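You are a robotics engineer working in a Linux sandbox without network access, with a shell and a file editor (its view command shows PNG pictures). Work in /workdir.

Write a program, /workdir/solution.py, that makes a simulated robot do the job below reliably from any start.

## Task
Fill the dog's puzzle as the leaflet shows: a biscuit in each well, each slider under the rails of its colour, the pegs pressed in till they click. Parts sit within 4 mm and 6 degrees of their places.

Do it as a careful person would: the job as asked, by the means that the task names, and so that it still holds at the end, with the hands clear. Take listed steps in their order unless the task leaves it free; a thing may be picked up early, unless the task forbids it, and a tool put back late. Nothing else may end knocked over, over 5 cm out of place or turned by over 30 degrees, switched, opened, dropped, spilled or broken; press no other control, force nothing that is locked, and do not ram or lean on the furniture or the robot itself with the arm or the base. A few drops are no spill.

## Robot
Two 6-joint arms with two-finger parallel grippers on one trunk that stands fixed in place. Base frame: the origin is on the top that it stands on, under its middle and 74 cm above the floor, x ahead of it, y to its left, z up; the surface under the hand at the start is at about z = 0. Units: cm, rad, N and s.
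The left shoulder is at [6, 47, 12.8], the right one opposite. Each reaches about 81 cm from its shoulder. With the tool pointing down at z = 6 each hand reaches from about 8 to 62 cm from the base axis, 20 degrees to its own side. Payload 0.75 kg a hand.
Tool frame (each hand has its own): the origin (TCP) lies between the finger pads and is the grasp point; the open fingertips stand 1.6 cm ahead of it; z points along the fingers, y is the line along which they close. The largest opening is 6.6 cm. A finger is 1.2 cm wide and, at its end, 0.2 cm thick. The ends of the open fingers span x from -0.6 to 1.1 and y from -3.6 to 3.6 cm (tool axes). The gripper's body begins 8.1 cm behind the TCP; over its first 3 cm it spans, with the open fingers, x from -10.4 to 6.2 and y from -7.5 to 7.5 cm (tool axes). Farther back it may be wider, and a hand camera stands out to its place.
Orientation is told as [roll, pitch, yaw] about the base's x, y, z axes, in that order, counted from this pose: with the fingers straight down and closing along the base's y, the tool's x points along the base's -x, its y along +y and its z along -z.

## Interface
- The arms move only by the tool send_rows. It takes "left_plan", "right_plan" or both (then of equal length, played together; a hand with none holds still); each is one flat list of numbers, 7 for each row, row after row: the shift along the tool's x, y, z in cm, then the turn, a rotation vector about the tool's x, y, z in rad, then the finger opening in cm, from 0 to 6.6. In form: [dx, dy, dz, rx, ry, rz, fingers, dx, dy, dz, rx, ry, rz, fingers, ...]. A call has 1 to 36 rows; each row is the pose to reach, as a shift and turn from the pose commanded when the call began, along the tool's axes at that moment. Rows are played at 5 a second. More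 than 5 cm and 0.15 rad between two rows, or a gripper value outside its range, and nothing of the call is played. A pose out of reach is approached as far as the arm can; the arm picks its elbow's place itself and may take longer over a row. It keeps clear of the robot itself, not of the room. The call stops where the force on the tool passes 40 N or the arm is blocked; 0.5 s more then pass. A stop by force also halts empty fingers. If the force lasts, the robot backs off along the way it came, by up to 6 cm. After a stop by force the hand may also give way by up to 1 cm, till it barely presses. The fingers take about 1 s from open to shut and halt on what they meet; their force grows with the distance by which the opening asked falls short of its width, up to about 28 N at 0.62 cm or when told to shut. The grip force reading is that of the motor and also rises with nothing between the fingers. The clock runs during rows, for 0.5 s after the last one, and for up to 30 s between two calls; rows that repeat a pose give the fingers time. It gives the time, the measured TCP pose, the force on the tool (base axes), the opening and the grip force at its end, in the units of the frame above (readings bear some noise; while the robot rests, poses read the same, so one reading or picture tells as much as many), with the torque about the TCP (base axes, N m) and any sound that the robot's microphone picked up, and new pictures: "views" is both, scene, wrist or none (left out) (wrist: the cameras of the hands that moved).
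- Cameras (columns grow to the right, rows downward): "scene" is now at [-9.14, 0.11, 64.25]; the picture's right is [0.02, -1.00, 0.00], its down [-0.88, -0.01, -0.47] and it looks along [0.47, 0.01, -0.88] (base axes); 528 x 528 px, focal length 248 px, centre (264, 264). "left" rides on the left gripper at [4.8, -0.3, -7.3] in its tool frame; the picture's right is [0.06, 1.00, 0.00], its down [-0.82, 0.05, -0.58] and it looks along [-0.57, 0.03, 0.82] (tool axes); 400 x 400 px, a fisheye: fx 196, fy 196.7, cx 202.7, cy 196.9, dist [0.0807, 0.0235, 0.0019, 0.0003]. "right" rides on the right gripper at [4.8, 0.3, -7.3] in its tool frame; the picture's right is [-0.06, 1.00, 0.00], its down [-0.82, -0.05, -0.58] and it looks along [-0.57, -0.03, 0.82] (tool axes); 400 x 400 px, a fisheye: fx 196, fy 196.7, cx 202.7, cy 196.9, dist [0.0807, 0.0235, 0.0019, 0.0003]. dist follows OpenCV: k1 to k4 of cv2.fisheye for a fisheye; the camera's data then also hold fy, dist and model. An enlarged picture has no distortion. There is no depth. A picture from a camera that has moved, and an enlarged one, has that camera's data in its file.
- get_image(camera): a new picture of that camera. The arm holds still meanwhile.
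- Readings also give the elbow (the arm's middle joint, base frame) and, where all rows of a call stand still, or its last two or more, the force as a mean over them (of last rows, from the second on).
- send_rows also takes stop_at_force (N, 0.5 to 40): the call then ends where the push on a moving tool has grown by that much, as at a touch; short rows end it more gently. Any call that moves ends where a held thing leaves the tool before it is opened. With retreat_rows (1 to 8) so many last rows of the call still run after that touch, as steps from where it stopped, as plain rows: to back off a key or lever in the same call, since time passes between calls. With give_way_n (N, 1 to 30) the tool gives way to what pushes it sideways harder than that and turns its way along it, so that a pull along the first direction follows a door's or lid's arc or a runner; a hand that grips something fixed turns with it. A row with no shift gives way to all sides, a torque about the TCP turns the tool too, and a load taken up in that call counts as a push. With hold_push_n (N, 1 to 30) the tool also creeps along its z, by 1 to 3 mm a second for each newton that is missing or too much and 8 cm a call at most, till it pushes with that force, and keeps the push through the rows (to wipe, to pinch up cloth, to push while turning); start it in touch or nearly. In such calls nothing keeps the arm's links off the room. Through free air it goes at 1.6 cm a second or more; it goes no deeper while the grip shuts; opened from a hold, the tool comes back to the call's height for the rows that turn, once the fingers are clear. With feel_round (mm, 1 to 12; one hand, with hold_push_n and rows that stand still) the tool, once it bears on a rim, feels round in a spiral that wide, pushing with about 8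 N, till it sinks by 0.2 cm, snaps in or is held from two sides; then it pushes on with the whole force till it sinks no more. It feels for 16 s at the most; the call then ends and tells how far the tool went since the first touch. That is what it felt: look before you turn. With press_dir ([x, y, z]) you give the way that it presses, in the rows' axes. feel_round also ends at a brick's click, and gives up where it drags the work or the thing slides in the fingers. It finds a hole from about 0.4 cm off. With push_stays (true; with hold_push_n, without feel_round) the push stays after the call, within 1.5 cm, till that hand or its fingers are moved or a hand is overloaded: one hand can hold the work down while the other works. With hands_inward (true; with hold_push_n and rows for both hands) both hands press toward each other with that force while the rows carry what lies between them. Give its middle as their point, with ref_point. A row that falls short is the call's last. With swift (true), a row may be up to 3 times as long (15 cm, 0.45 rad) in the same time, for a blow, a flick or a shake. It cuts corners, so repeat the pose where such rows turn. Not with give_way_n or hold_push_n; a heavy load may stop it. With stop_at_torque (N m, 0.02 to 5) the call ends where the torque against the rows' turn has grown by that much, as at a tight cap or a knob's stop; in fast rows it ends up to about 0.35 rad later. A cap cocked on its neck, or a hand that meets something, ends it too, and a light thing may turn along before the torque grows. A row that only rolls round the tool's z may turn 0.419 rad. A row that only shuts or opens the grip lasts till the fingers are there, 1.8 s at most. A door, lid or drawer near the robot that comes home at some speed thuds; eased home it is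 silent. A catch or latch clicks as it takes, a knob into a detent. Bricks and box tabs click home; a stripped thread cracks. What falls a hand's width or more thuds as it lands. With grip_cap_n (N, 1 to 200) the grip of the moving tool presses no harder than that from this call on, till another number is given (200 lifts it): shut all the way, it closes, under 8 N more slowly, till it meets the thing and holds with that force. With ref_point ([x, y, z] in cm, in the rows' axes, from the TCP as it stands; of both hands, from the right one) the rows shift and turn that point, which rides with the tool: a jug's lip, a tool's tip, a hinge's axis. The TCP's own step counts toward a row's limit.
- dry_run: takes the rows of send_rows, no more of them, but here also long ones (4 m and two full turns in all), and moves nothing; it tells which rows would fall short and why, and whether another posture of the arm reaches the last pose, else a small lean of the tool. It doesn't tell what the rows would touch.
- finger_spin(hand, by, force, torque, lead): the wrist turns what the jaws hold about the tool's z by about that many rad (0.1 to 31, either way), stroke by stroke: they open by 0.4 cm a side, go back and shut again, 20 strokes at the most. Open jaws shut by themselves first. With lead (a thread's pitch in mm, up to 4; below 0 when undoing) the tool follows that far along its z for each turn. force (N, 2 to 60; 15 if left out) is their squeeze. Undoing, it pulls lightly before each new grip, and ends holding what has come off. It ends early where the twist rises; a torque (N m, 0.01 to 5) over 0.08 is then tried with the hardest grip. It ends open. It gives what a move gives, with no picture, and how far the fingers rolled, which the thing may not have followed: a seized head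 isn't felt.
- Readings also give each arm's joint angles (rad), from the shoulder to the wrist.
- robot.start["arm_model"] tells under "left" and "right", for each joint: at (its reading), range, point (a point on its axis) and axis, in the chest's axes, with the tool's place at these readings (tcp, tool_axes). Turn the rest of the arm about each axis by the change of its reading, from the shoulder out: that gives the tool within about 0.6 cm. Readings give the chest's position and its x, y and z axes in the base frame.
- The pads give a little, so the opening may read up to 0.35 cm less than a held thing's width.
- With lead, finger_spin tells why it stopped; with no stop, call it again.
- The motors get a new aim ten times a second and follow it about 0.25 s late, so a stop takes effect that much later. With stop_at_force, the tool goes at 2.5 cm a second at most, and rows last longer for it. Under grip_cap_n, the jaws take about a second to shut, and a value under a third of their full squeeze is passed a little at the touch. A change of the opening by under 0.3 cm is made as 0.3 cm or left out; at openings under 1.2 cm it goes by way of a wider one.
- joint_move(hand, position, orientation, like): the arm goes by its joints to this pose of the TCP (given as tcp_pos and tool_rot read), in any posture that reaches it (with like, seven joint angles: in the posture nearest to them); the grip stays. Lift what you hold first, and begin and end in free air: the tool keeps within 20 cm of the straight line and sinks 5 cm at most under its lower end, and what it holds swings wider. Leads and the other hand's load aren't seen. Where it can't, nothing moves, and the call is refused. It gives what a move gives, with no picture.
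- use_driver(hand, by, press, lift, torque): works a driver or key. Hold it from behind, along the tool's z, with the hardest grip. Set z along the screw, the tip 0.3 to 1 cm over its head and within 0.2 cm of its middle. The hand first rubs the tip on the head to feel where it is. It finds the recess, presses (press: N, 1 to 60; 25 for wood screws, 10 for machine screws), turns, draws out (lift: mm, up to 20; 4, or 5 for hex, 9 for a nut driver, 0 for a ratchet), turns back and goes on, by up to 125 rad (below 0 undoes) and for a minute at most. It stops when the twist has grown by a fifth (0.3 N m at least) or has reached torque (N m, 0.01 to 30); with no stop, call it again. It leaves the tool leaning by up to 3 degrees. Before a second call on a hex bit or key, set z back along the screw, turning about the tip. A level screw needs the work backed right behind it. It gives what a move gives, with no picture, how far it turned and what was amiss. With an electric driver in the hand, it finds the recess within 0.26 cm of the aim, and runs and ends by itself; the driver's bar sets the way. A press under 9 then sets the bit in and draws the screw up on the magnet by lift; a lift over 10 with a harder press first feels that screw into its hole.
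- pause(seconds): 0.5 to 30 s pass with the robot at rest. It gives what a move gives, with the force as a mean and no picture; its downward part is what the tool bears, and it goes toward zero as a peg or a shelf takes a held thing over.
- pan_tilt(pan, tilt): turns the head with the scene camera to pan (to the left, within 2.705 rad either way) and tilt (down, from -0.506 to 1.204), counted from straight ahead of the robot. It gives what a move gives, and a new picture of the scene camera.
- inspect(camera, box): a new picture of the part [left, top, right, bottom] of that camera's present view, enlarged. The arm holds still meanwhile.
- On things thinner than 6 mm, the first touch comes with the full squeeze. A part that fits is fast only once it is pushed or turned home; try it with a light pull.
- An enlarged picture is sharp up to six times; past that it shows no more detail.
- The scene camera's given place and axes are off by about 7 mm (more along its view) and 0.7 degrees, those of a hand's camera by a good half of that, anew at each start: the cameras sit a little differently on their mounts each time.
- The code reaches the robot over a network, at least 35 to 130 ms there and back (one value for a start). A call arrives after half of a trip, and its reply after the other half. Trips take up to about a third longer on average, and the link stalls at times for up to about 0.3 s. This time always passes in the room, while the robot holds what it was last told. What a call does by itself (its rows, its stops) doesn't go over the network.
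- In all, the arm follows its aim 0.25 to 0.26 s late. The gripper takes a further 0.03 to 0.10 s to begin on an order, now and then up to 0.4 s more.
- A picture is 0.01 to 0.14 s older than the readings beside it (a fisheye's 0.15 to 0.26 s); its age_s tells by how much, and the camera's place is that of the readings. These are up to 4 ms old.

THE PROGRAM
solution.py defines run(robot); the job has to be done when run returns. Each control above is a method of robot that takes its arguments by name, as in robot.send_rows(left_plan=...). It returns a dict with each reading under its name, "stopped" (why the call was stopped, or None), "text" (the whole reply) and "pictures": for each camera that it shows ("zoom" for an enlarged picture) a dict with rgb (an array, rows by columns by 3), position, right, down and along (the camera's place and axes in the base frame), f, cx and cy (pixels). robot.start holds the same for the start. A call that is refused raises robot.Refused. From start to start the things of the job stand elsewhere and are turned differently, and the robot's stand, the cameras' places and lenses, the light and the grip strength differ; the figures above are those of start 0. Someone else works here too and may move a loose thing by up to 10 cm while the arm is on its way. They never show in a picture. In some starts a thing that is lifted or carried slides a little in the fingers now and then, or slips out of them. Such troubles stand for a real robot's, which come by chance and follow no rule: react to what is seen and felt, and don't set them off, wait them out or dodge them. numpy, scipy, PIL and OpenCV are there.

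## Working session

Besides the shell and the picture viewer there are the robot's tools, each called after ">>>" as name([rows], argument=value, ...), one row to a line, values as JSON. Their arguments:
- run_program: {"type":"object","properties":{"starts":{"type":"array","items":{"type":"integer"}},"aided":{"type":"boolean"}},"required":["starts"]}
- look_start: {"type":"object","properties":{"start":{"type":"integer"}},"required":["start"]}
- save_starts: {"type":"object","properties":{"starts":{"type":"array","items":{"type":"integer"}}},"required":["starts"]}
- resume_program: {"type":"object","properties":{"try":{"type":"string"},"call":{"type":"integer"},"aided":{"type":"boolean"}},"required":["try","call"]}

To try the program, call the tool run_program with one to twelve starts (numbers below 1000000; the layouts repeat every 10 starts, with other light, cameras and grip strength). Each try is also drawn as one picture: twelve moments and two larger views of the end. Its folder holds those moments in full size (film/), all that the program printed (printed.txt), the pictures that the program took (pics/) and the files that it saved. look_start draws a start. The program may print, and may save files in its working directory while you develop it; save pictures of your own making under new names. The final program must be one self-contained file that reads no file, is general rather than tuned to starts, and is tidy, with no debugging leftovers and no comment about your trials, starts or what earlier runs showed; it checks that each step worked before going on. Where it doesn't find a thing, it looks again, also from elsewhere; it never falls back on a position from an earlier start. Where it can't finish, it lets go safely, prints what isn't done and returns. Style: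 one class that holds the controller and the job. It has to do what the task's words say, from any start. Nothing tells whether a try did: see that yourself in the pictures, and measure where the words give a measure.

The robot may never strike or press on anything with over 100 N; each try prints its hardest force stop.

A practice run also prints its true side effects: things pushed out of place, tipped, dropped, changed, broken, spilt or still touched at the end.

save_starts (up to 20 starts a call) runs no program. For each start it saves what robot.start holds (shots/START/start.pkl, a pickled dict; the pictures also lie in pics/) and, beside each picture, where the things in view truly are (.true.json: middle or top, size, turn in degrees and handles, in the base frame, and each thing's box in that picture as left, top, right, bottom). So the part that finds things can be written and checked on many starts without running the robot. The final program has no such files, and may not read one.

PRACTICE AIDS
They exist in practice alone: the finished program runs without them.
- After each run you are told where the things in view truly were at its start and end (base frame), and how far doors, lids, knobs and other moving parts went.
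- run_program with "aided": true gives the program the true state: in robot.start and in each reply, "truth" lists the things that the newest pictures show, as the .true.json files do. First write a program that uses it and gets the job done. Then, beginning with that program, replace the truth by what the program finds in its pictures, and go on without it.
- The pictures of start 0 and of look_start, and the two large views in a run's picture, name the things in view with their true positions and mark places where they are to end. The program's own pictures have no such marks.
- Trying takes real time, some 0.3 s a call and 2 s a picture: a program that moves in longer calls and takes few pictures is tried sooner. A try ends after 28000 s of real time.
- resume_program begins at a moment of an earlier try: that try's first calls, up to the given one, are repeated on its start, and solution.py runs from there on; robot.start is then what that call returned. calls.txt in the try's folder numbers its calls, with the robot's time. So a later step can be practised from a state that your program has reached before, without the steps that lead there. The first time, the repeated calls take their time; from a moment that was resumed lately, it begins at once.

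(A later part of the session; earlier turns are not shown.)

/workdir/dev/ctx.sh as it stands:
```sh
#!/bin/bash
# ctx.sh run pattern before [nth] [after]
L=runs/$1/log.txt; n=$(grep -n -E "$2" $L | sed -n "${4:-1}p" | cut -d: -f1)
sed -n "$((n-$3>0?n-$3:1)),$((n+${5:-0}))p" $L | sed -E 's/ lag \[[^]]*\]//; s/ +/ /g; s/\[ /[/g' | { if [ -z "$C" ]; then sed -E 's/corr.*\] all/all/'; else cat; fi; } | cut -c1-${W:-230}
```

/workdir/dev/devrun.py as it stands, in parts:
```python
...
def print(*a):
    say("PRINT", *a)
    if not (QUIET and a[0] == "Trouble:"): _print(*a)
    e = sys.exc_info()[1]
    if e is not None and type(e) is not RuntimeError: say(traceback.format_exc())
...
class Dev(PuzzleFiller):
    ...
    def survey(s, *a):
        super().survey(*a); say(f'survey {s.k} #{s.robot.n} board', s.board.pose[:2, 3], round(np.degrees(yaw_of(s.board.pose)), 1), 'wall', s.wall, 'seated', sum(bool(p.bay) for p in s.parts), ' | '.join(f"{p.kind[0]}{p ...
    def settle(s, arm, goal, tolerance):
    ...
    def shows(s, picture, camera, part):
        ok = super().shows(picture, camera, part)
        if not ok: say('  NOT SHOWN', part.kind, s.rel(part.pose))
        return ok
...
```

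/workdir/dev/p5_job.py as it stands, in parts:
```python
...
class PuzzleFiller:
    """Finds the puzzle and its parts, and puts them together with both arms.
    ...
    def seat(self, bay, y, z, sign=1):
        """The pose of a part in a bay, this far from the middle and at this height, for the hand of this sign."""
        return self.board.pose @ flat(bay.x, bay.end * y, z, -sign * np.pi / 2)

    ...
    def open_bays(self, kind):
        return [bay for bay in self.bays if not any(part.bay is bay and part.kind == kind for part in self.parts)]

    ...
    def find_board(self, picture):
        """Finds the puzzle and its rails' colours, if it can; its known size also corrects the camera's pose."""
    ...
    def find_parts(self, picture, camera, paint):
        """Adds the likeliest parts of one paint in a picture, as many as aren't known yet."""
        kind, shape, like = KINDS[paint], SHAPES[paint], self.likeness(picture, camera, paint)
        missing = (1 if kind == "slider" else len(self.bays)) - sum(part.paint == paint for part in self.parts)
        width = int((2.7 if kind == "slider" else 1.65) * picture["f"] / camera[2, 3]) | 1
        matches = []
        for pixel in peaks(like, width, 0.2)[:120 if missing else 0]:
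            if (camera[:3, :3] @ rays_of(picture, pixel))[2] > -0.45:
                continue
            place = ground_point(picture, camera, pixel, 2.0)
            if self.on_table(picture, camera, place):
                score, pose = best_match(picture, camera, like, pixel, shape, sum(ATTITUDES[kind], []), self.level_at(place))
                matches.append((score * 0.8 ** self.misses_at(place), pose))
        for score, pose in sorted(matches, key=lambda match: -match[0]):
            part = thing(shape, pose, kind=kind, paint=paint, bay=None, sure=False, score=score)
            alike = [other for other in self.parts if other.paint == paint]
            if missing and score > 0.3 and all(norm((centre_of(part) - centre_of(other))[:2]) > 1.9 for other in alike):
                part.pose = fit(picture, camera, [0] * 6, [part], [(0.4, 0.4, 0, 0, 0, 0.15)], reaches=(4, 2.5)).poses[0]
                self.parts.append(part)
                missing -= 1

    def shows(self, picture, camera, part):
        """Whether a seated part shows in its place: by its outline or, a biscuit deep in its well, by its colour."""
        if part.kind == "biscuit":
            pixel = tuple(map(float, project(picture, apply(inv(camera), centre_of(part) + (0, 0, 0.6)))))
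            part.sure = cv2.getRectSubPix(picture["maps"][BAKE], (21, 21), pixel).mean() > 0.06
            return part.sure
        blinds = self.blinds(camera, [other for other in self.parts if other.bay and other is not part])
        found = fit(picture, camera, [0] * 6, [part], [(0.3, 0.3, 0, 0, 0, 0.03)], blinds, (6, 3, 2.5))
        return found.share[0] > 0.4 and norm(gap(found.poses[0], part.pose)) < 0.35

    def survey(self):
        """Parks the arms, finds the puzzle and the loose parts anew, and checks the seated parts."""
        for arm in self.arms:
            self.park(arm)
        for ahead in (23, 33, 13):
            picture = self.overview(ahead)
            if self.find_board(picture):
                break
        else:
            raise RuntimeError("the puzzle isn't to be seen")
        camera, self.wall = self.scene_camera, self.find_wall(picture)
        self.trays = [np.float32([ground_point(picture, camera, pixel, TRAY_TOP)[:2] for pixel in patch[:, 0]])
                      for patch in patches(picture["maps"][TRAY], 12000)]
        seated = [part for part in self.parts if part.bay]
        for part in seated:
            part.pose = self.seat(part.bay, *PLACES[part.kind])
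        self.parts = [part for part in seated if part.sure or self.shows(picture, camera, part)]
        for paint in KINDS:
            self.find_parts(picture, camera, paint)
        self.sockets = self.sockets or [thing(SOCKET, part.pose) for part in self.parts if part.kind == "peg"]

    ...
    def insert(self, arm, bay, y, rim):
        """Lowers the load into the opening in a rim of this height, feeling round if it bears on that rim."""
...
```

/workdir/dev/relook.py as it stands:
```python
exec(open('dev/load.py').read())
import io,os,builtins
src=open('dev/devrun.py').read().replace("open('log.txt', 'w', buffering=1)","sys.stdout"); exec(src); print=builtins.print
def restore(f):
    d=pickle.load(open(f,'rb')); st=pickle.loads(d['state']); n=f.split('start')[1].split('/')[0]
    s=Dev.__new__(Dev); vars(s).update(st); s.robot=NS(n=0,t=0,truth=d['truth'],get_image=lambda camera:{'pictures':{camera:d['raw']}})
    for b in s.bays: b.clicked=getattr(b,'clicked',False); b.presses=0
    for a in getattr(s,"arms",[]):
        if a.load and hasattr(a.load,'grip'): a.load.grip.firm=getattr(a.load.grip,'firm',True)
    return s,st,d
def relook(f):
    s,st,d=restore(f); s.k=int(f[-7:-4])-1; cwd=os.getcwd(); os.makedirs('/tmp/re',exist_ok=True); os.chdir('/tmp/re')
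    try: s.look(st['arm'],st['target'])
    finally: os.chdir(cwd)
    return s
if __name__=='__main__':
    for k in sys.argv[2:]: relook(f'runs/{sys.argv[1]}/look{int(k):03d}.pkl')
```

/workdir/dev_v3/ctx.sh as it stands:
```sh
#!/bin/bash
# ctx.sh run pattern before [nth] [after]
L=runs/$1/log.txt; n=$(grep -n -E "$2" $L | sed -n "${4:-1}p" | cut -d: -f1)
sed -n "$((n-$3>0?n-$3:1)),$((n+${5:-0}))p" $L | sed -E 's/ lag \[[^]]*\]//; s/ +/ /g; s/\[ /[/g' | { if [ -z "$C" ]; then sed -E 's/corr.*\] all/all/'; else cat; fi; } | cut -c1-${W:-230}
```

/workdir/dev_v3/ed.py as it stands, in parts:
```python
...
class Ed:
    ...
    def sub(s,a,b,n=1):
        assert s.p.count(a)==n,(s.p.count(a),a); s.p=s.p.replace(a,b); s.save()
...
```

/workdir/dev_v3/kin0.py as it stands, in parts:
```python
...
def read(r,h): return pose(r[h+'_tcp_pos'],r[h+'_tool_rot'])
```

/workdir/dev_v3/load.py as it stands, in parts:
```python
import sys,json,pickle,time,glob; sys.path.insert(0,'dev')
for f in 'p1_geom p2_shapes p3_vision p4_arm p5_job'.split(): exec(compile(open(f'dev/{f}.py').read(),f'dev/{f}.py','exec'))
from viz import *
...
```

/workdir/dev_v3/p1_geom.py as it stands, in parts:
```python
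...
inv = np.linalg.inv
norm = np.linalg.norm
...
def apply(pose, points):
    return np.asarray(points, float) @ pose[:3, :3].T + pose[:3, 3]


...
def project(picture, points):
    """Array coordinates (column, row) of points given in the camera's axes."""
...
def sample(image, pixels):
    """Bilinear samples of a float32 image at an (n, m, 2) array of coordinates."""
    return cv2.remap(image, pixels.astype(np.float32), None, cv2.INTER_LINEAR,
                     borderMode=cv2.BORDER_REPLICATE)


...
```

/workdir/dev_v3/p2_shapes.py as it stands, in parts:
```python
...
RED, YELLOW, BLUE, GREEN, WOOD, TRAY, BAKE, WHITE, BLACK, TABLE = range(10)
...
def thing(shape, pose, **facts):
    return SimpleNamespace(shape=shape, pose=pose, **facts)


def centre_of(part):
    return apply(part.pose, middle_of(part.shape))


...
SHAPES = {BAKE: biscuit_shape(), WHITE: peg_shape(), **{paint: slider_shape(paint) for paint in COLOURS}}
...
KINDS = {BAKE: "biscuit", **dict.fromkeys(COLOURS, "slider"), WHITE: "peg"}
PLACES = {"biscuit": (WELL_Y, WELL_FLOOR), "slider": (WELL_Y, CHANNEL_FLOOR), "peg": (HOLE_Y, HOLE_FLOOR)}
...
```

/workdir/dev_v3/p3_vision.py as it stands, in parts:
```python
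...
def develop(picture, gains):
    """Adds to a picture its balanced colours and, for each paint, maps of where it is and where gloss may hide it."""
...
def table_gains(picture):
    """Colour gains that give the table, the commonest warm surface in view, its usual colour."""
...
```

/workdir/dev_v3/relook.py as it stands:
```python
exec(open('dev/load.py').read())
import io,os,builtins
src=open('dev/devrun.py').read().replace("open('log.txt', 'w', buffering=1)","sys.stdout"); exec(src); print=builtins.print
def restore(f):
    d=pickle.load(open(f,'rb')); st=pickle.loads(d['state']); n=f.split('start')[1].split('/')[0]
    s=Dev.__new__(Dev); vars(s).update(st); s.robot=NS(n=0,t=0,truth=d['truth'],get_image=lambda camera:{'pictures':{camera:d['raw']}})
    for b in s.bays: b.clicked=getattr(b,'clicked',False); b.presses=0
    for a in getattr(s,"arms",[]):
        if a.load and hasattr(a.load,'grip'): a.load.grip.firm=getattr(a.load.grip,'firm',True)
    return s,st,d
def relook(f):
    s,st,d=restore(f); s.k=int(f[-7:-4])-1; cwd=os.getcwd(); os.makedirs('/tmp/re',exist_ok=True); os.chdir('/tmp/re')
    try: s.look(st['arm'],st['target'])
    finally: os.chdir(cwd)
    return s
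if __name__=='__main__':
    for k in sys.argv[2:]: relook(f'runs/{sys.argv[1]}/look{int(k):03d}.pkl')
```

View /tmp/m.png

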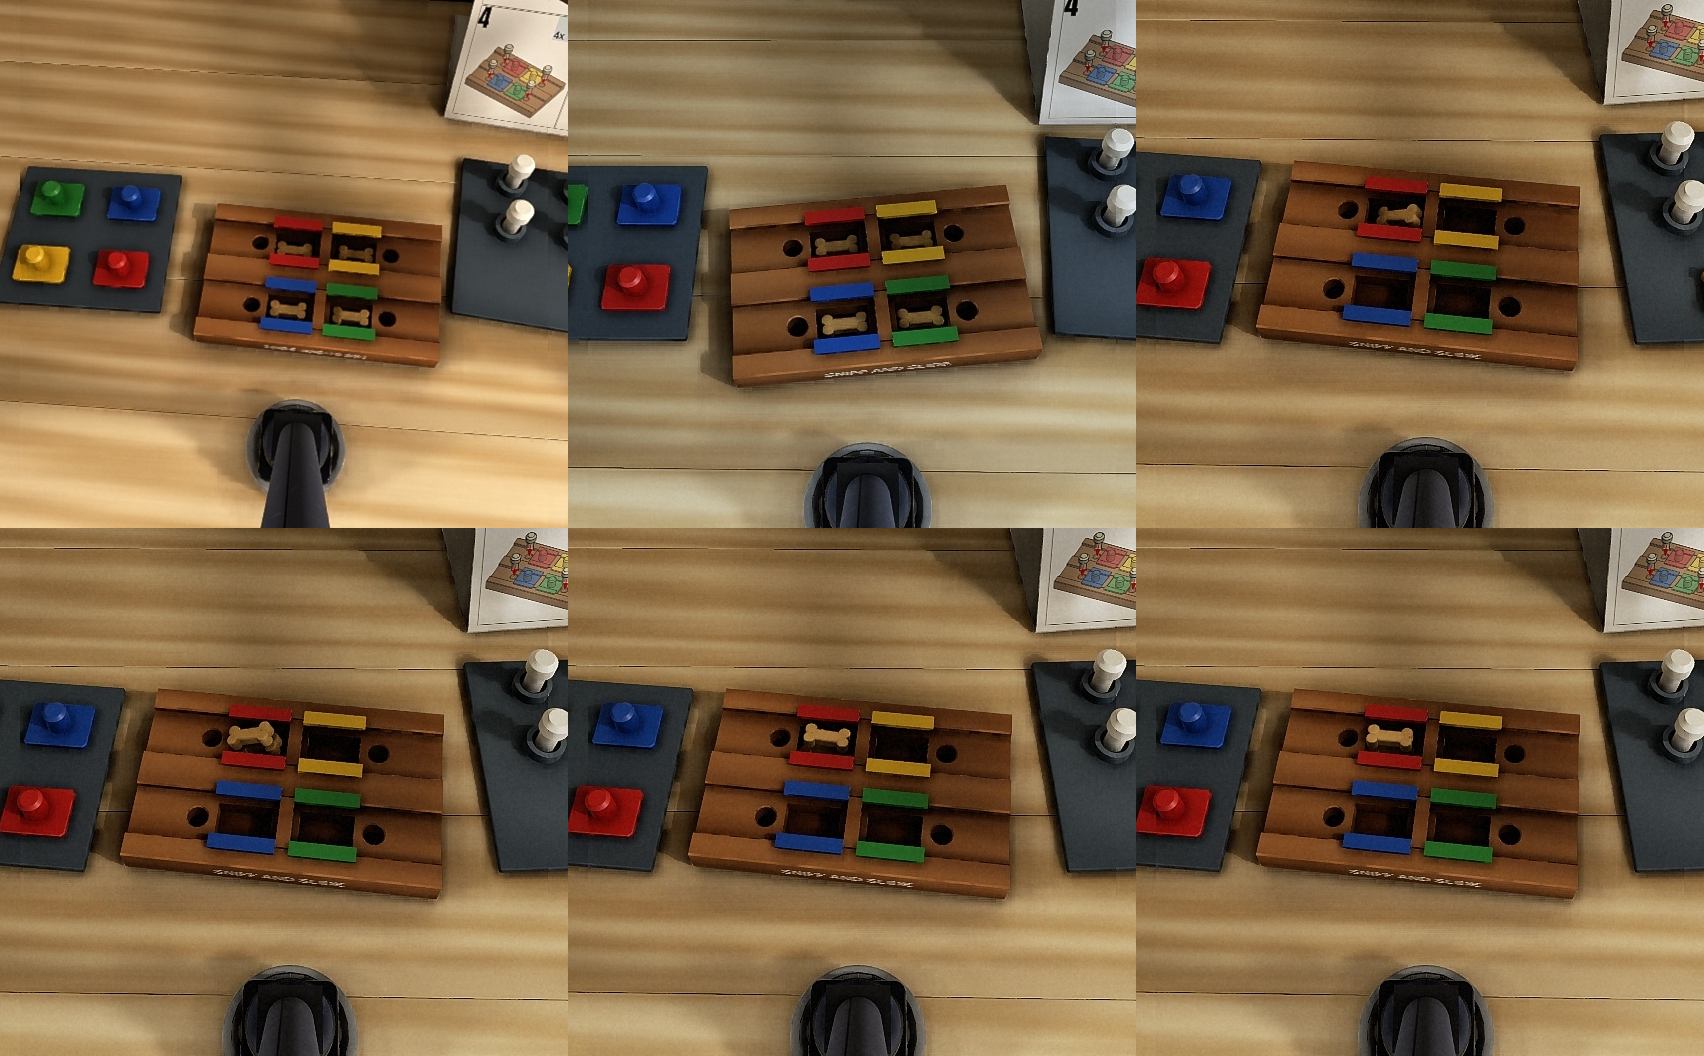

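```bash
cd /workdir; cat > /tmp/w.py <<'E'
exec(open('dev/relook.py').read().split("if __name__")[0])
import glob
rows=[]
for f in ['runs/020_start4/view024.pkl','runs/020_start0/view021.pkl','runs/020_start8/view006.pkl','runs/020_start8/view012.pkl']:
    s,st,d=restore(f); p=develop(d['raw'],table_gains(d['raw'])); s.find_board(p)
    c=project(p,apply(inv(s.scene_camera),apply(s.board.pose,(0,0,2)))).astype(int)
    crop=lambda m:m[c[1]-110:c[1]+110,c[0]-180:c[0]+180]
    g=lambda m:np.repeat(np.uint8(255*crop(m).clip(0,1))[...,None],3,2)
    rows.append(np.hstack([crop(p['rgb']),g(p['maps'][BAKE]),g(p['maps'][TABLE]),g(p['maps'][BAKE]+p['maps'][TABLE]),g(p['maps'][WOOD])]))
cv2.imwrite('/tmp/m.png',np.vstack(rows)[...,::-1])
E
python /tmp/w.py
```

```text
(no output)
```

View /tmp/m.png

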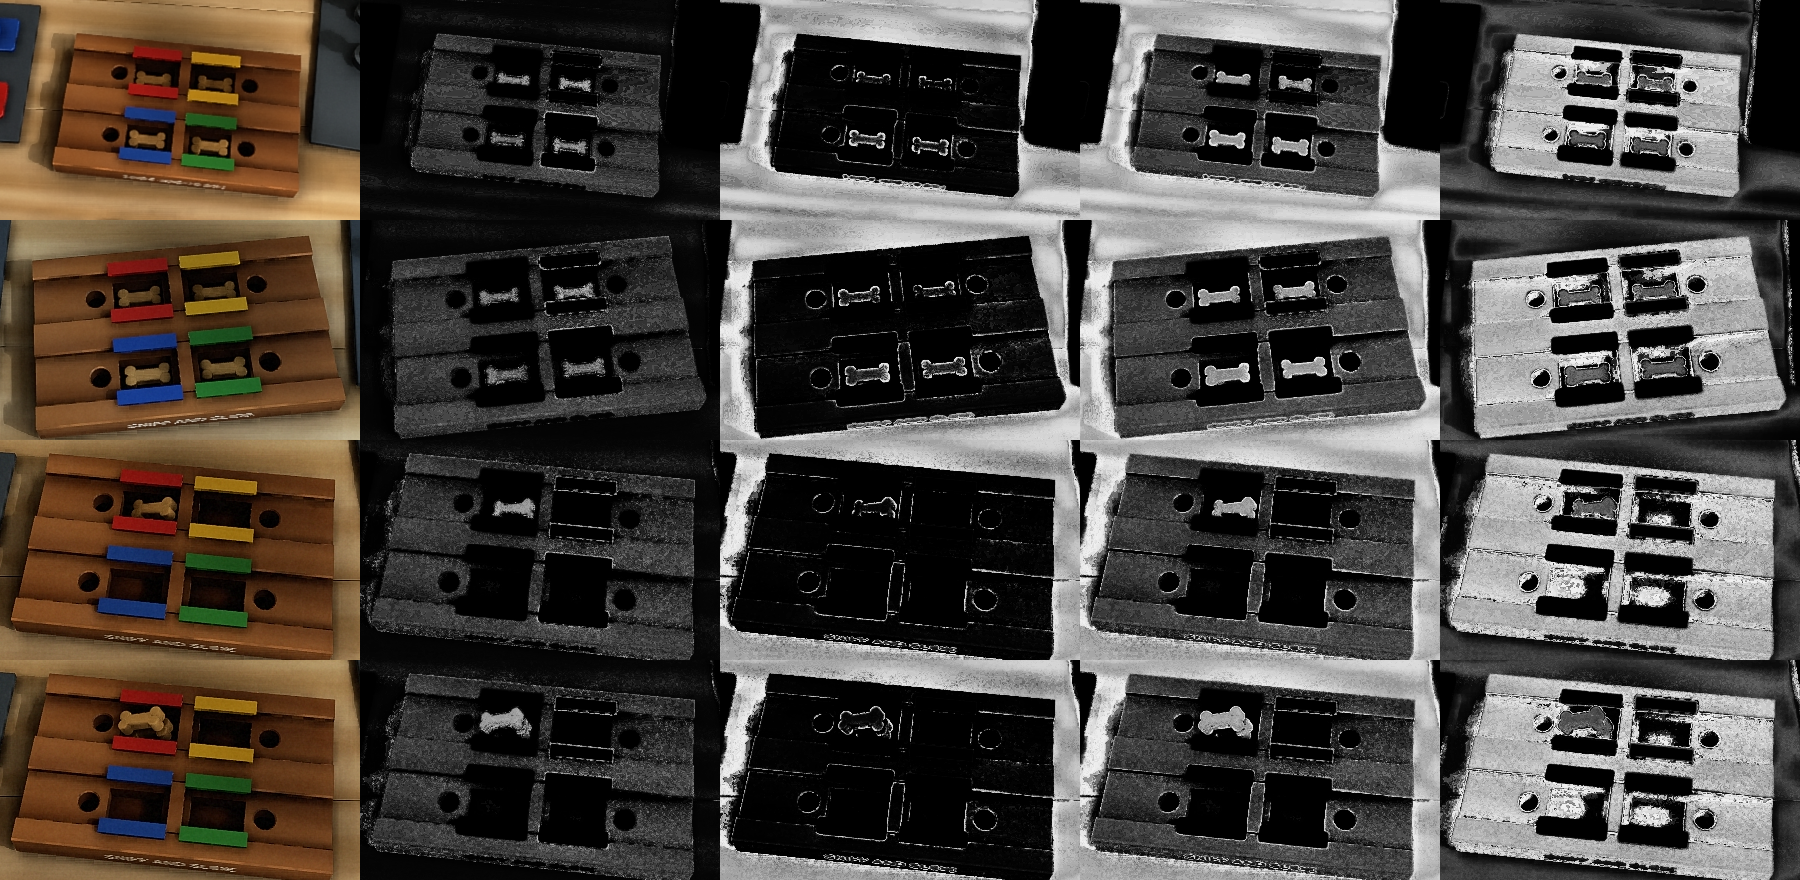

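```bash
cd /workdir; dev/ctx.sh 020_start8 "left the tool" 9 1 4; echo ......; dev/ctx.sh 020_start8 "#466" 8 1 6; grep -l "left the tool" runs/*/log.txt; cat dev/ed.py
```

```text
 move #401 l to [4.55 3.54 12. ] off [0. -0.29 -0.64] [0.7 0.3 -0.4] F [-3. 6. -1.]
 UNLIKELY biscuit
look 87 #402 left all 0.65/571 brd 0.65 | biscuit 0.90 at [4.16 3.38 2.8 ] yaw 1.3 lean [0.2 0.5] | est-true [0.21 -0.15 -0.46] z [3.3, 4.6] tyaw 2 tilt 0
== pick biscuit t=569.5 #403 direct z-axis [-0.01 -0.17 -0.98] y-axis [-1. 0.07 0. ] open 2.16 room 0.28
 move #404 l to [4.16 3.92 6.95] off [0.4 -0.16 0.13] [-0.5 -0.1 0.1] F [0. -1. 1.]
 UNLIKELY biscuit
look 88 #405 left all 0.80/505 brd 0.80 | biscuit 0.85 at [4.01 3.49 3.12] yaw 1.8 lean [0.1 -0.1] | est-true [0.06 -0.04 -0.14] z [3.3, 4.6] tyaw 2 tilt 0
 settle 3 left [0.07 -0.02 0.17] [-0.2 -0.3 0.1]
 move #409 l to [3.99 4.02 5.27] off [0.06 0.07 -0.03] [-0.2 -0.3 -0.1] F [1. -1. 2.]
 #410 t=582.1 send_rows {'stopped': 'stopped in row 3 (left hand): the held thing left the tool; the commanded pose is now the measured one'}
 command #411 moved [-0.03 0.05 0.03] in 0.7s F [1. -0. 1.]
PRINT Trouble: the left arm was held up: stopped in row 3 (left hand): the held thing left the tool; the commanded pose is now the measured one
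 grip [1.66] -> 1.68 0.0
 move #413 l to [4.24 40.1 24.11] off [0.12 0.21 0.16] [0. -0.5 0.5] F [4. -1. 2.]
......
look 96 #454 right all 0.75/431 brd 0.75 | load 0.78 w=1.16 hand [0.36 -0. 1.58] -0.1 at [4.13 3.64 4.31] yaw -0.2 lean [-0.3 -1.1] | est-true [0.08 -0.01 -0.15] z [4.4, 5.7] tyaw 0 tilt 1
 move #455 r to [4. 3.97 5.38] off [-0.01 -0. 0.59] [0.4 -0.3 -0.1] F [0. -7. 18.] load [3.99 3.61 4.39] w 1.16
 settle 6 left [-0.02 -0.02 -0.53] [-0.5 -0.1 0.2]
 move #462 r to [4. 3.97 2.83] off [0.23 -0.02 0.8 ] [0.5 0.2 -0.5] F [3. -0. 31.] load [4.22 3.61 2.05] w 1.36
 grip [1.61] -> 1.72 0.1
 move #464 r to [4.17 3.98 8.09] off [-0.49 -0.42 -1.42] [-1.9 1. 0.4] F [-0. -2. -4.]
look 97 #465 right all 0.74/480 brd 0.74 | biscuit 0.35 at [4. 3.6 0.7] yaw 0.0 lean [0. 0.] | est-true [0.47 -0.09 0.04] z [0.7, 2.0] tyaw 0 tilt 0
PRINT Trouble: the biscuit or the puzzle isn't where it should be
 #466 t=656.9 send_rows {'stopped': 'stopped in row 21 (right hand): the held thing left the tool; the commanded pose is now the measured one', 'heard': 'thud'}
 command #467 moved [-0.09 0.16 -0.09] in 0.7s F [2. -0. 2.]
PRINT Trouble: the right arm was held up: stopped in row 21 (right hand): the held thing left the tool; the commanded pose is now the measured one
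 move #468 r to [12.16 -38.98 24.12] off [-0.07 0.31 0.03] [0.7 -0. 0.4] F [-0. 0. -2.]
 command #469 moved [0.06 -0.2 0. ] in 0.8s F [-0. 0. 0.]
survey 98 #472 board [22.87 0.53] -5.4 wall 61.5 seated 0 b 0.50 [7.3 -42.2 -0. ] | s0 0.87 [-4.7 22.2 0.9] | s1 0.83 [-4.9 31.8 0.9] | s2 0.84 [4.4 22.5 0.9] | s3 0.84 [4.1 32.1 0.9] | p 0.78 [7.2 -23.1 0.9] | p 0.76 [13.7 -22.1 
 #473 t=665.3 send_rows {'heard': 'thud'}
runs/020_start8/log.txt
import re
class Ed:
    def __init__(s,f): s.f='/workdir/dev/'+f+'.py'; s.p=open(s.f).read()
    def sub(s,a,b,n=1):
        assert s.p.count(a)==n,(s.p.count(a),a); s.p=s.p.replace(a,b); s.save()
    def method(s,name,text):
        """replace a method or function by name"""
        m=re.search(r'^( *)def '+name+r'\(.*?(?=^\1(?:def |# ---)|^(?:def |class |# ---)|\Z)',s.p,re.S|re.M); assert m,name
        tail=re.search(r'\n*\Z',m.group(0)).group(0)
        s.p=s.p[:m.start()]+(text.strip('\n')+tail if text.strip() else '')+s.p[m.end():]; s.save()
    def save(s): open(s.f,'w').write(s.p)
```

```bash
cd /workdir; cat > /tmp/e.py <<'E'
import sys; sys.path.insert(0,'/workdir/dev')
from ed import Ed
e=Ed('p5_job')
e.sub('''        self.parts = [part for part in seated if part.sure or self.shows(picture, camera, part)]
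''','''        self.parts = [part for part in seated if part.sure or self.shows(picture, camera, part)]
        fallen = [new_part(BAKE, self.seat(bay, *PLACES["biscuit"])) for bay in self.open_bays("biscuit")]
        self.parts += [part for part in fallen if self.shows(picture, camera, part)]
''')
e.sub('''            part = thing(shape, pose, kind=kind, paint=paint, bay=None, sure=False, score=score)
''','''            part = new_part(paint, pose)
''')
e.sub('''        """Whether a seated part shows in its place: by its outline or, a biscuit deep in its well, by its colour."""
        if part.kind == "biscuit":
            pixel = tuple(map(float, project(picture, apply(inv(camera), centre_of(part) + (0, 0, 0.6)))))
            part.sure = cv2.getRectSubPix(picture["maps"][BAKE], (21, 21), pixel).mean() > 0.06
            return part.sure
''','''        """Whether a part shows in its place: by its outline or, a biscuit deep in its well, by its colour."""
        if part.kind == "biscuit":
            spots = apply(part.pose, [[(x, y, 1.3) for x in np.linspace(-1.5, 1.5, 13)] for y in np.linspace(-0.7, 0.7, 7)])
            part.sure = sample(picture["maps"][[BAKE, TABLE]].sum(0), project(picture, apply(inv(camera), spots))).mean() > 0.15
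            return part.sure
''')
e=Ed('p2_shapes')
e.sub('''def centre_of(part):''','''def new_part(paint, pose):
    """A loose part. Once it is seated it has a bay, and it is sure once that needs no more checking."""
    return thing(SHAPES[paint], pose, kind=KINDS[paint], paint=paint, bay=None, sure=False)


def centre_of(part):''')
E
python /tmp/e.py; sed -i 's/ {p.score:.2f} {apply/ {apply/' dev/devrun.py; cat dev/load.py; cat > /tmp/w.py <<'E'
exec(open('dev/relook.py').read().split("if __name__")[0])
import glob
for f in sorted(glob.glob('runs/01[6-9]*/view*.pkl')+glob.glob('runs/020*/view*.pkl')):
    try:
        s,st,d=restore(f); p=develop(d['raw'],table_gains(d['raw'])); ok=s.find_board(p)
    except Exception as ex: print(f,ex); continue
    out=[]
    for bay in s.bays:
        pose=s.seat(bay,*PLACES['biscuit'])
        spots = apply(pose, [[(x, y, 1.3) for x in np.linspace(-1.5, 1.5, 13)] for y in np.linspace(-0.7, 0.7, 7)])
        v=sample(p["maps"][[BAKE, TABLE]].sum(0), project(p, apply(inv(s.scene_camera), spots))).mean()
        T=d['truth'] or []
        n=sum('biscuit' in t['name'] and 'board' not in t['name'] and norm(np.array(t['centre'][:2])-pose[:2,3])<2 for t in T)
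        c=sum('slider' in t['name'] and 'board' not in t['name'] and norm(np.array(t['centre'][:2])-pose[:2,3])<2 for t in T)
        out.append(f"{v:.2f}/{n}{'c' if c else ' '}")
    print(f[5:],*out)
E
python /tmp/w.py | awk '{printf "%s%s", $0, (NR%2?"   |  ":"\n")}' | sed 's/.pkl//g'
```

```text
import sys,json,pickle,time,glob; sys.path.insert(0,'dev')
for f in 'p1_geom p2_shapes p3_vision p4_arm p5_job'.split(): exec(compile(open(f'dev/{f}.py').read(),f'dev/{f}.py','exec'))
from viz import *
np.set_printoptions(precision=2,suppress=True,linewidth=200)
NS=SimpleNamespace
PAL=np.array([(255,0,0),(255,255,0),(0,0,255),(0,255,0),(140,70,20),(70,90,120),(255,160,200),(255,255,255),(0,0,0),(170,170,120)],float)
def classes(pic): return np.einsum('khw,kc->hwc',pic['maps'],PAL).clip(0,255).astype('uint8')
016_start14/view001 0.00/0  0.00/0  0.01/0  0.00/0    |  016_start14/view024 0.29/1  0.48/1  0.36/1  0.46/1 
016_start14/view066 0.00/1c 0.00/1c 0.35/1  0.00/1c   |  016_start14/view075 0.00/1c 0.00/1c 0.04/1c 0.00/1c
016_start14/view091 0.00/1c 0.00/1c 0.02/1c 0.00/1c   |  016_start14/view105 0.00/1c 0.00/1c 0.04/1c 0.00/1c
016_start27/view001 0.00/0  0.01/0  0.00/0  0.00/0    |  016_start27/view024 0.43/1  0.49/1  0.46/1  0.49/1 
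016_start27/view070 0.00/1c 0.00/1c 0.26/1  0.00/1c   |  016_start27/view078 0.00/1c 0.00/1c 0.02/1c 0.00/1c
016_start27/view094 0.00/1c 0.00/1c 0.03/1c 0.00/1c   |  016_start27/view103 0.00/1c 0.00/1c 0.03/1c 0.00/1c
016_start3/view001 0.01/0  0.02/0  0.00/0  0.04/0    |  016_start3/view003 0.01/0  0.01/0  0.00/0  0.05/0 
016_start3/view023 0.47/1  0.51/1  0.50/1  0.06/0    |  016_start3/view026 0.47/1  0.51/1  0.50/1  0.06/0 
016_start3/view029 0.47/1  0.51/1  0.50/1  0.06/0    |  016_start3/view032 0.47/1  0.52/1  0.49/1  0.07/0 
016_start3/view035 0.47/1  0.50/1  0.50/1  0.07/0    |  016_start3/view038 0.46/1  0.51/1  0.50/1  0.06/0 
016_start3/view041 0.47/1  0.51/1  0.50/1  0.05/0    |  016_start3/view044 0.47/1  0.51/1  0.51/1  0.06/0 
016_start3/view047 0.48/1  0.51/1  0.49/1  0.06/0    |  016_start3/view050 0.47/1  0.51/1  0.49/1  0.06/0 
016_start3/view053 0.47/1  0.51/1  0.50/1  0.06/0    |  016_start3/view056 0.46/1  0.51/1  0.50/1  0.06/0 
016_start3/view059 0.48/1  0.51/1  0.50/1  0.06/0    |  016_start3/view062 0.47/1  0.51/1  0.50/1  0.06/0 
016_start3/view065 0.45/1  0.50/1  0.48/1  0.05/0    |  016_start3/view068 0.47/1  0.51/1  0.50/1  0.06/0 
016_start3/view071 0.47/1  0.51/1  0.49/1  0.06/0    |  016_start3/view074 0.47/1  0.51/1  0.50/1  0.06/0 
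016_start9/view001 0.00/0  0.00/0  0.00/0  0.00/0    |  016_start9/view024 0.41/1  0.47/1  0.48/1  0.51/1 
016_start9/view035 0.00/1  0.46/1  0.49/1  0.49/1    |  016_start9/view062 0.00/1c 0.00/1c 0.02/1c 0.50/1 
016_start9/view068 0.47/1  0.47/1  0.41/1  0.49/1    |  016_start9/view070 0.46/1  0.47/1  0.41/1  0.49/1 
016_start9/view078 0.49/1  0.30/1  0.41/1  0.51/1    |  016_start9/view084 0.48/1  0.10/1c 0.41/1  0.51/1 
016_start9/view088 0.48/1  0.07/1c 0.41/1  0.51/1    |  016_start9/view097 0.44/1  0.00/1c 0.39/1  0.50/1 
016_start9/view100 0.43/1  0.00/1c 0.40/1  0.50/1    |  016_start9/view103 0.44/1  0.00/1c 0.40/1  0.50/1 
016_start9/view106 0.43/1  0.00/1c 0.40/1  0.50/1    |  016_start9/view109 0.44/1  0.00/1c 0.40/1  0.50/1 
016_start9/view112 0.43/1  0.00/1c 0.40/1  0.50/1    |  016_start9/view115 0.43/1  0.00/1c 0.40/1  0.50/1 
016_start9/view118 0.44/1  0.00/1c 0.40/1  0.50/1    |  016_start9/view121 0.43/1  0.00/1c 0.40/1  0.50/1 
016_start9/view124 0.43/1  0.00/1c 0.40/1  0.50/1    |  018_start3/view001 0.01/0  0.02/0  0.00/0  0.04/0 
018_start3/view028 0.46/1  0.55/1  0.50/1  0.56/1    |  018_start3/view057 0.00/1c 0.00/1c 0.01/1c 0.56/1 
018_start3/view071 0.00/1c 0.00/1c 0.00/1c 0.00/1c   |  018_start3/view092 0.00/1c 0.00/1c 0.02/1c 0.00/1c
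018_start9/view001 0.00/0  0.00/0  0.00/0  0.00/0    |  018_start9/view024 0.41/1  0.46/1  0.51/1  0.51/1 
018_start9/view054 0.00/1c 0.00/1c 0.03/1c 0.50/1    |  018_start9/view060 0.47/1  0.50/1  0.44/1  0.56/1 
018_start9/view064 0.47/1  0.49/1  0.44/1  0.56/1    |  018_start9/view095 0.47/1  0.00/1c 0.00/1c 0.00/1c
018_start9/view096 0.47/1  0.00/1c 0.00/1c 0.00/1c   |  018_start9/view097 0.47/1  0.00/1c 0.00/1c 0.00/1c
018_start9/view098 0.46/1  0.00/1c 0.00/1c 0.00/1c   |  018_start9/view099 0.47/1  0.00/1c 0.00/1c 0.00/1c
018_start9/view100 0.47/1  0.00/1c 0.00/1c 0.00/1c   |  018_start9/view101 0.47/1  0.00/1c 0.00/1c 0.00/1c
018_start9/view102 0.47/1  0.00/1c 0.00/1c 0.00/1c   |  018_start9/view103 0.47/1  0.00/1c 0.00/1c 0.00/1c
018_start9/view104 0.47/1  0.00/1c 0.00/1c 0.00/1c   |  018_start9/view105 0.46/1  0.00/1c 0.00/1c 0.00/1c
018_start9/view106 0.47/1  0.00/1c 0.00/1c 0.00/1c   |  018_start9/view107 0.47/1  0.00/1c 0.00/1c 0.00/1c
018_start9/view108 0.47/1  0.00/1c 0.00/1c 0.00/1c   |  019_start12/view001 0.00/0  0.00/0  0.00/0  0.00/0 
019_start12/view021 0.44/1  0.51/1  0.38/1  0.00/0    |  019_start12/view027 0.45/1  0.51/1  0.40/1  0.53/1 
019_start12/view062 0.00/1c 0.00/1c 0.04/1c 0.00/1c   |  019_start12/view083 0.00/1c 0.00/1c 0.05/1c 0.00/1c
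019_start15/view001 0.00/0  0.00/0  0.00/0  0.00/0    |  019_start15/view024 0.44/1  0.51/1  0.45/1  0.55/1 
019_start15/view060 0.00/1c 0.00/1c 0.01/1c 0.00/1c   |  019_start15/view081 0.00/1c 0.00/1c 0.03/1c 0.00/1c
019_start15/view083 0.00/1c 0.00/1c 0.03/1c 0.00/1c   |  019_start26/view001 0.00/0  0.00/0  0.00/0  0.00/0 
019_start26/view011 0.46/1  0.01/0  0.00/0  0.00/0    |  019_start26/view027 0.46/1  0.50/1  0.45/1  0.52/1 
019_start26/view062 0.00/1c 0.00/1c 0.03/1c 0.00/1c   |  019_start26/view083 0.00/1c 0.00/1c 0.03/1c 0.00/1c
019_start9/view001 0.00/0  0.00/0  0.00/0  0.00/0    |  019_start9/view024 0.34/1  0.47/1  0.48/1  0.54/1 
019_start9/view061 0.00/1c 0.00/1c 0.02/1c 0.00/1c   |  019_start9/view082 0.00/1c 0.00/1c 0.02/1c 0.00/1c
020_start0/view001 0.00/0  0.00/0  0.00/0  0.00/0    |  020_start0/view021 0.50/1  0.51/1  0.48/1  0.51/1 
020_start0/view032 0.49/1  0.51/1  0.49/1  0.52/1    |  020_start1/view001 0.00/0  0.01/0  0.00/0  0.00/0 
020_start1/view016 0.48/1  0.54/1  0.00/0  0.00/0    |  020_start1/view026 0.46/1  0.52/1  0.47/1  0.00/0 
020_start1/view029 0.46/1  0.53/1  0.46/1  0.00/0    |  020_start1/view035 0.46/1  0.52/1  0.47/1  0.54/1 
020_start1/view048 0.00/1c 0.53/1  0.46/1  0.53/1    |  020_start1/view059 0.00/1c 0.00/1c 0.46/1  0.53/1 
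020_start1/view076 0.00/1c 0.00/1c 0.03/1c 0.00/1c   |  020_start1/view079 0.00/1c 0.00/1c 0.02/1c 0.00/1c
020_start1/view091 0.00/1c 0.00/1c 0.03/1c 0.00/1c   |  020_start1/view111 0.00/1c 0.00/1c 0.04/1c 0.00/1c
020_start4/view001 0.00/0  0.00/0  0.00/0  0.00/0    |  020_start4/view004 0.00/0  0.00/0  0.00/0  0.00/0 
020_start4/view024 0.44/1  0.55/1  0.44/1  0.54/1    |  020_start4/view035 0.45/1  0.56/1  0.43/1  0.54/1 
020_start8/view001 0.00/0  0.01/0  0.00/0  0.00/0    |  020_start8/view006 0.43/1  0.01/0  0.00/0  0.00/0 
020_start8/view012 0.38/2  0.01/0  0.00/0  0.00/0    |  020_start8/view020 0.30/2  0.01/0  0.00/0  0.00/0 
020_start8/view023 0.35/2  0.01/0  0.00/0  0.00/0    |  020_start8/view026 0.30/2  0.01/0  0.00/0  0.00/0 
020_start8/view032 0.29/3  0.01/0  0.00/0  0.00/0    |  020_start8/view038 0.29/3  0.01/0  0.00/0  0.00/0 
020_start8/view044 0.23/3  0.01/0  0.00/0  0.00/0    |  020_start8/view050 0.42/3  0.01/0  0.00/0  0.00/0 
020_start8/view056 0.35/3  0.01/0  0.00/0  0.00/0    |  020_start8/view062 0.25/3  0.01/0  0.00/0  0.00/0 
020_start8/view068 0.30/3  0.01/0  0.00/0  0.00/0    |  020_start8/view074 0.33/3  0.01/0  0.00/0  0.00/0 
020_start8/view080 0.33/3  0.01/0  0.00/0  0.00/0    |  020_start8/view086 0.29/3  0.01/0  0.00/0  0.00/0 
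020_start8/view089 0.29/3  0.01/0  0.00/0  0.00/0    |  020_start8/view098 0.42/2  0.01/0  0.00/0  0.00/0 
020_start8/view124 0.32/3  0.50/1  0.00/0  0.00/0    |  
```

```bash
cd /workdir; sed -i 's/v=sample(p\["maps"\]\[\[BAKE, TABLE\]\].sum(0),/v=sample((p["maps"][BAKE]+p["maps"][TABLE]-0.4*p["maps"][WOOD]).clip(0),/' /tmp/w.py; python /tmp/w.py > /tmp/w.txt; python - <<'E'
import re,collections
d=collections.defaultdict(list)
for l in open('/tmp/w.txt'):
    for v,k in re.findall(r'(-?\d\.\d\d)/(\dc?)',l): d[k].append(float(v))
for k,v in d.items(): v=sorted(v); print(k,len(v),v[:6],v[-6:])
E
```

```text
0 143 [0.0, 0.0, 0.0, 0.0, 0.0, 0.0] [0.0, 0.0, 0.0, 0.0, 0.01, 0.01]
1 208 [0.0, 0.18, 0.19, 0.22, 0.24, 0.25] [0.44, 0.45, 0.45, 0.45, 0.47, 0.47]
1c 156 [0.0, 0.0, 0.0, 0.0, 0.0, 0.0] [0.02, 0.02, 0.02, 0.03, 0.05, 0.08]
2 5 [0.22, 0.23, 0.26, 0.3, 0.34] [0.22, 0.23, 0.26, 0.3, 0.34]
3 12 [0.15, 0.17, 0.19, 0.2, 0.2, 0.2] [0.21, 0.24, 0.24, 0.25, 0.25, 0.34]
```

```bash
cd /workdir; cat > /tmp/e.py <<'E'
import sys; sys.path.insert(0,'/workdir/dev')
from ed import Ed
e=Ed('p5_job')
e.sub('''            part.sure = sample(picture["maps"][[BAKE, TABLE]].sum(0), project(picture, apply(inv(camera), spots))).mean() > 0.15
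''','''            like = unlike_wood(picture, [BAKE, TABLE])  # in the shade it has the table's colour
            part.sure = sample(like, project(picture, apply(inv(camera), spots))).mean() > 0.08
''')
e.sub('''        like = picture["maps"][paint].copy()
''','''        like = unlike_wood(picture, [BAKE]) if paint == BAKE else picture["maps"][paint].copy()
''')
e=Ed('p3_vision')
e.sub('''def table_gains(picture):''','''def unlike_wood(picture, paints):
    """The joint map of some brownish paints, less what the puzzle's wood adds to it."""
    return np.maximum(picture["maps"][paints].sum(0) - 0.4 * picture["maps"][WOOD], 0)


def table_gains(picture):''')
E
python /tmp/e.py; cat /tmp/bench.py | head -50; ls /tmp/*.py
```

```text
exec(open('dev/relook.py').read().split("if __name__")[0])
w=float(sys.argv[1]); kinds=sys.argv[2].split(',')
_outline=outline
def outline(picture,camera,movers,others):
    r=_outline(picture,camera,movers,others)
    if len(r.weight): r.weight=np.where((r.local[:,2]<0.16)&(r.paint!=WOOD),w*r.weight,r.weight)
    return r
out=[]
for f in sorted(glob.glob('runs/01[468]*/look*.pkl')):
    k=f[-7:-4]
    if '018_start9' in f and k>'056' or '016_start3/' in f and k>'022' or '016_start9' in f and k>'034' or '014_start9' in f and k>'044': continue
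    s,st,d=restore(f); arm,t=st['arm'],st['target']
    if t is None and not(arm.load and hasattr(arm.load,'taken')): continue
    part=t or arm.load
    if part.kind not in kinds: continue
    part.bay=None
    PuzzleFiller.look(s,arm,t); pose=t.pose if t else s.load_pose(arm)
    T=d['truth']; bd=[x for x in T if 'dog' in x['name']]; c=[x for x in T if part.kind in x['name'] and 'board' not in x['name']]
    if not bd or not c or not s.on_board(pose[:3,3]): 
        if c and t: 
            x=min(c,key=lambda x:norm(np.array(x['centre'])-centre_of(t))); out.append((f[5:-4],part.kind+' tray',np.r_[0,0,centre_of(t)[2]-x['centre'][2]],part.share,np.degrees(np.arccos(pose[2,2]))))
        continue
    tb=flat(*bd[0]['centre'][:2],0,wrap(np.radians(bd[0]['yaw']+90),np.pi))
    want=apply(inv(s.board.pose)@pose,middle_of(part.shape)); x=min(c,key=lambda x:norm(apply(inv(tb),x['centre'])-want))
    out.append((f[5:-4],part.kind+(' bay' if t else ' held'),want-apply(inv(tb),x['centre']),part.share,np.degrees(np.arccos(min(1,pose[2,2])))-x['tilt']))
for k in sorted({o[1] for o in out}):
    O=[o for o in out if o[1]==k]; e=np.array([o[2] for o in O]); print(w,k,len(e),'mean',e.mean(0),'rms',np.sqrt((e**2).mean(0)),'share',np.percentile([o[3] for o in O],[0,10,50]),'tilt rms',np.sqrt(np.mean([o[4]**2 for o in O])).round(1))
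print([(o[0],o[1],o[2].round(2).tolist()) for o in out if norm(o[2][:2])>.28])
/tmp/a.py
/tmp/a1.py
/tmp/a2.py
/tmp/a3.py
/tmp/a4.py
/tmp/a5.py
/tmp/b.py
/tmp/bench.py
/tmp/c.py
/tmp/d.py
/tmp/e.py
/tmp/f1.py
/tmp/f2.py
/tmp/f3.py
/tmp/f4.py
/tmp/px.py
/tmp/s.py
/tmp/t1.py
/tmp/t10.py
/tmp/t11.py
/tmp/t12.py
/tmp/t2.py
/tmp/t3.py
/tmp/t4.py
/tmp/t5.py
/tmp/t6.py
/tmp/t7.py
/tmp/t8.py
/tmp/t9.py
/tmp/w.py
/tmp/w2.py
```

```bash
cd /workdir; cat > dev/resurvey.py <<'E'
exec(open('dev/relook.py').read().split("if __name__")[0])
from multiprocessing import Pool
_bm=best_match; SC=[]
def best_match(*a):
    r=_bm(*a); SC.append(r); return r
def one(f):
    s,st,d=restore(f); p=develop(d['raw'],table_gains(d['raw'])); SC.clear()
    s.park=lambda arm:None; s.overview=lambda a:p
    for k in ('misses','sockets'): setattr(s,k,getattr(s,k,[]))
    s.shows=lambda *a:PuzzleFiller.shows(s,*a)
    try: PuzzleFiller.survey(s)
    except Exception as e: return f[5:-4]+' '+repr(e),[]
    T=[t for t in d['truth'] or [] if 'board' not in t['name'] and any(k in t['name'] for k in PLACES)]
    msg='';sc=[]; used=set()
    for q in s.parts:
        c=[t for t in T if q.kind in t['name']]
        t=min(c,key=lambda t:norm(np.array(t['centre'])-centre_of(q))) if c else None
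        score=max([a for a,b in SC if b is not None and norm(b[:3,3]-q.pose[:3,3])<.8],default=-1)
        if t is None or norm((np.array(t['centre'])-centre_of(q))[:2])>2.5:
            if not q.bay: msg+=f' FALSE {q.kind} {centre_of(q).round(0)} {score:.2f}'
        else:
            used.add(id(t))
            if not q.bay: sc.append((q.kind,score))
    for t in T:
        if id(t) not in used: msg+=f" MISSED {t['name']} {np.round(apply(inv(s.board.pose),t['centre']),1)}"
    return (f[5:-4]+msg if msg else ''),sc
if __name__=='__main__':
    fs=sorted(sum((glob.glob(f'runs/{a}/view*.pkl') for a in sys.argv[1:]),[]))
    with Pool(8) as P: R=P.map(one,fs)
    for m,_ in R:
        if m: print(m[:200])
    for k in PLACES:
        v=[b for _,sc in R for a,b in sc if a==k and b>0]; print(k,len(v),np.percentile(v,[0,5,50,100]) if v else '')
E
nproc; time python dev/resurvey.py '019*' '018_start3' '020_start[014]' '016_start14' '016_start27'
```

```text
2
Still running in the background as job /tmp/bash_jobs.1000/a22a9d78e218 (pid 5698).
```

```bash
kill -- -$(cat /tmp/bash_jobs.1000/a22a9d78e218/pid); cd /workdir; sed -i 's/    with Pool(8) as P: R=P.map(one,fs)/    R=[one(f) for f in fs]/' dev/resurvey.py; time timeout 500 python dev/resurvey.py '019*' '018_start3' '020_start[014]' '016_start14' '016_start27'
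```

```text
biscuit 52 [0.32 0.35 0.45 0.53]
slider 122 [0.56 0.82 0.87 0.91]
peg 176 [0.62 0.68 0.72 0.78]
real	1m23.791s
user	1m21.956s
sys	0m1.781s
```

```bash
cd /workdir; cat > /tmp/w.py <<'E'
exec(open('dev/resurvey.py').read().split("if __name__ ==")[0].rsplit("if __name__",1)[0])
seen=set()
for f in sorted(glob.glob('runs/0*/view001.pkl')):
    n=f.split('start')[1].split('/')[0]
    if n in seen: continue
    try: s,st,d=restore(f)
    except Exception as e: continue
    seen.add(n)
    p=develop(d['raw'],table_gains(d['raw'])); s.park=lambda arm:None; s.overview=lambda a:p; s.misses=[]; s.sockets=[]
    PuzzleFiller.survey(s); s.parts=[]; out=''
    for paint in (BAKE,WHITE):
        SC.clear(); s.find_parts(p,s.scene_camera,paint); out+=f" {np.sort([a for a,b in SC])[::-1][:7]}"
    print(n,out)
E
python /tmp/w.py
```

```text
Traceback (most recent call last):
  File "/tmp/w.py", line 10, in <module>
    PuzzleFiller.survey(s); s.parts=[]; out=''
    ~~~~~~~~~~~~~~~~~~~^^^
  File "dev/p5_job.py", line 381, in survey
    for arm in self.arms:
               ^^^^^^^^^
AttributeError: 'Dev' object has no attribute 'arms'. Did you mean: 'parts'?
```

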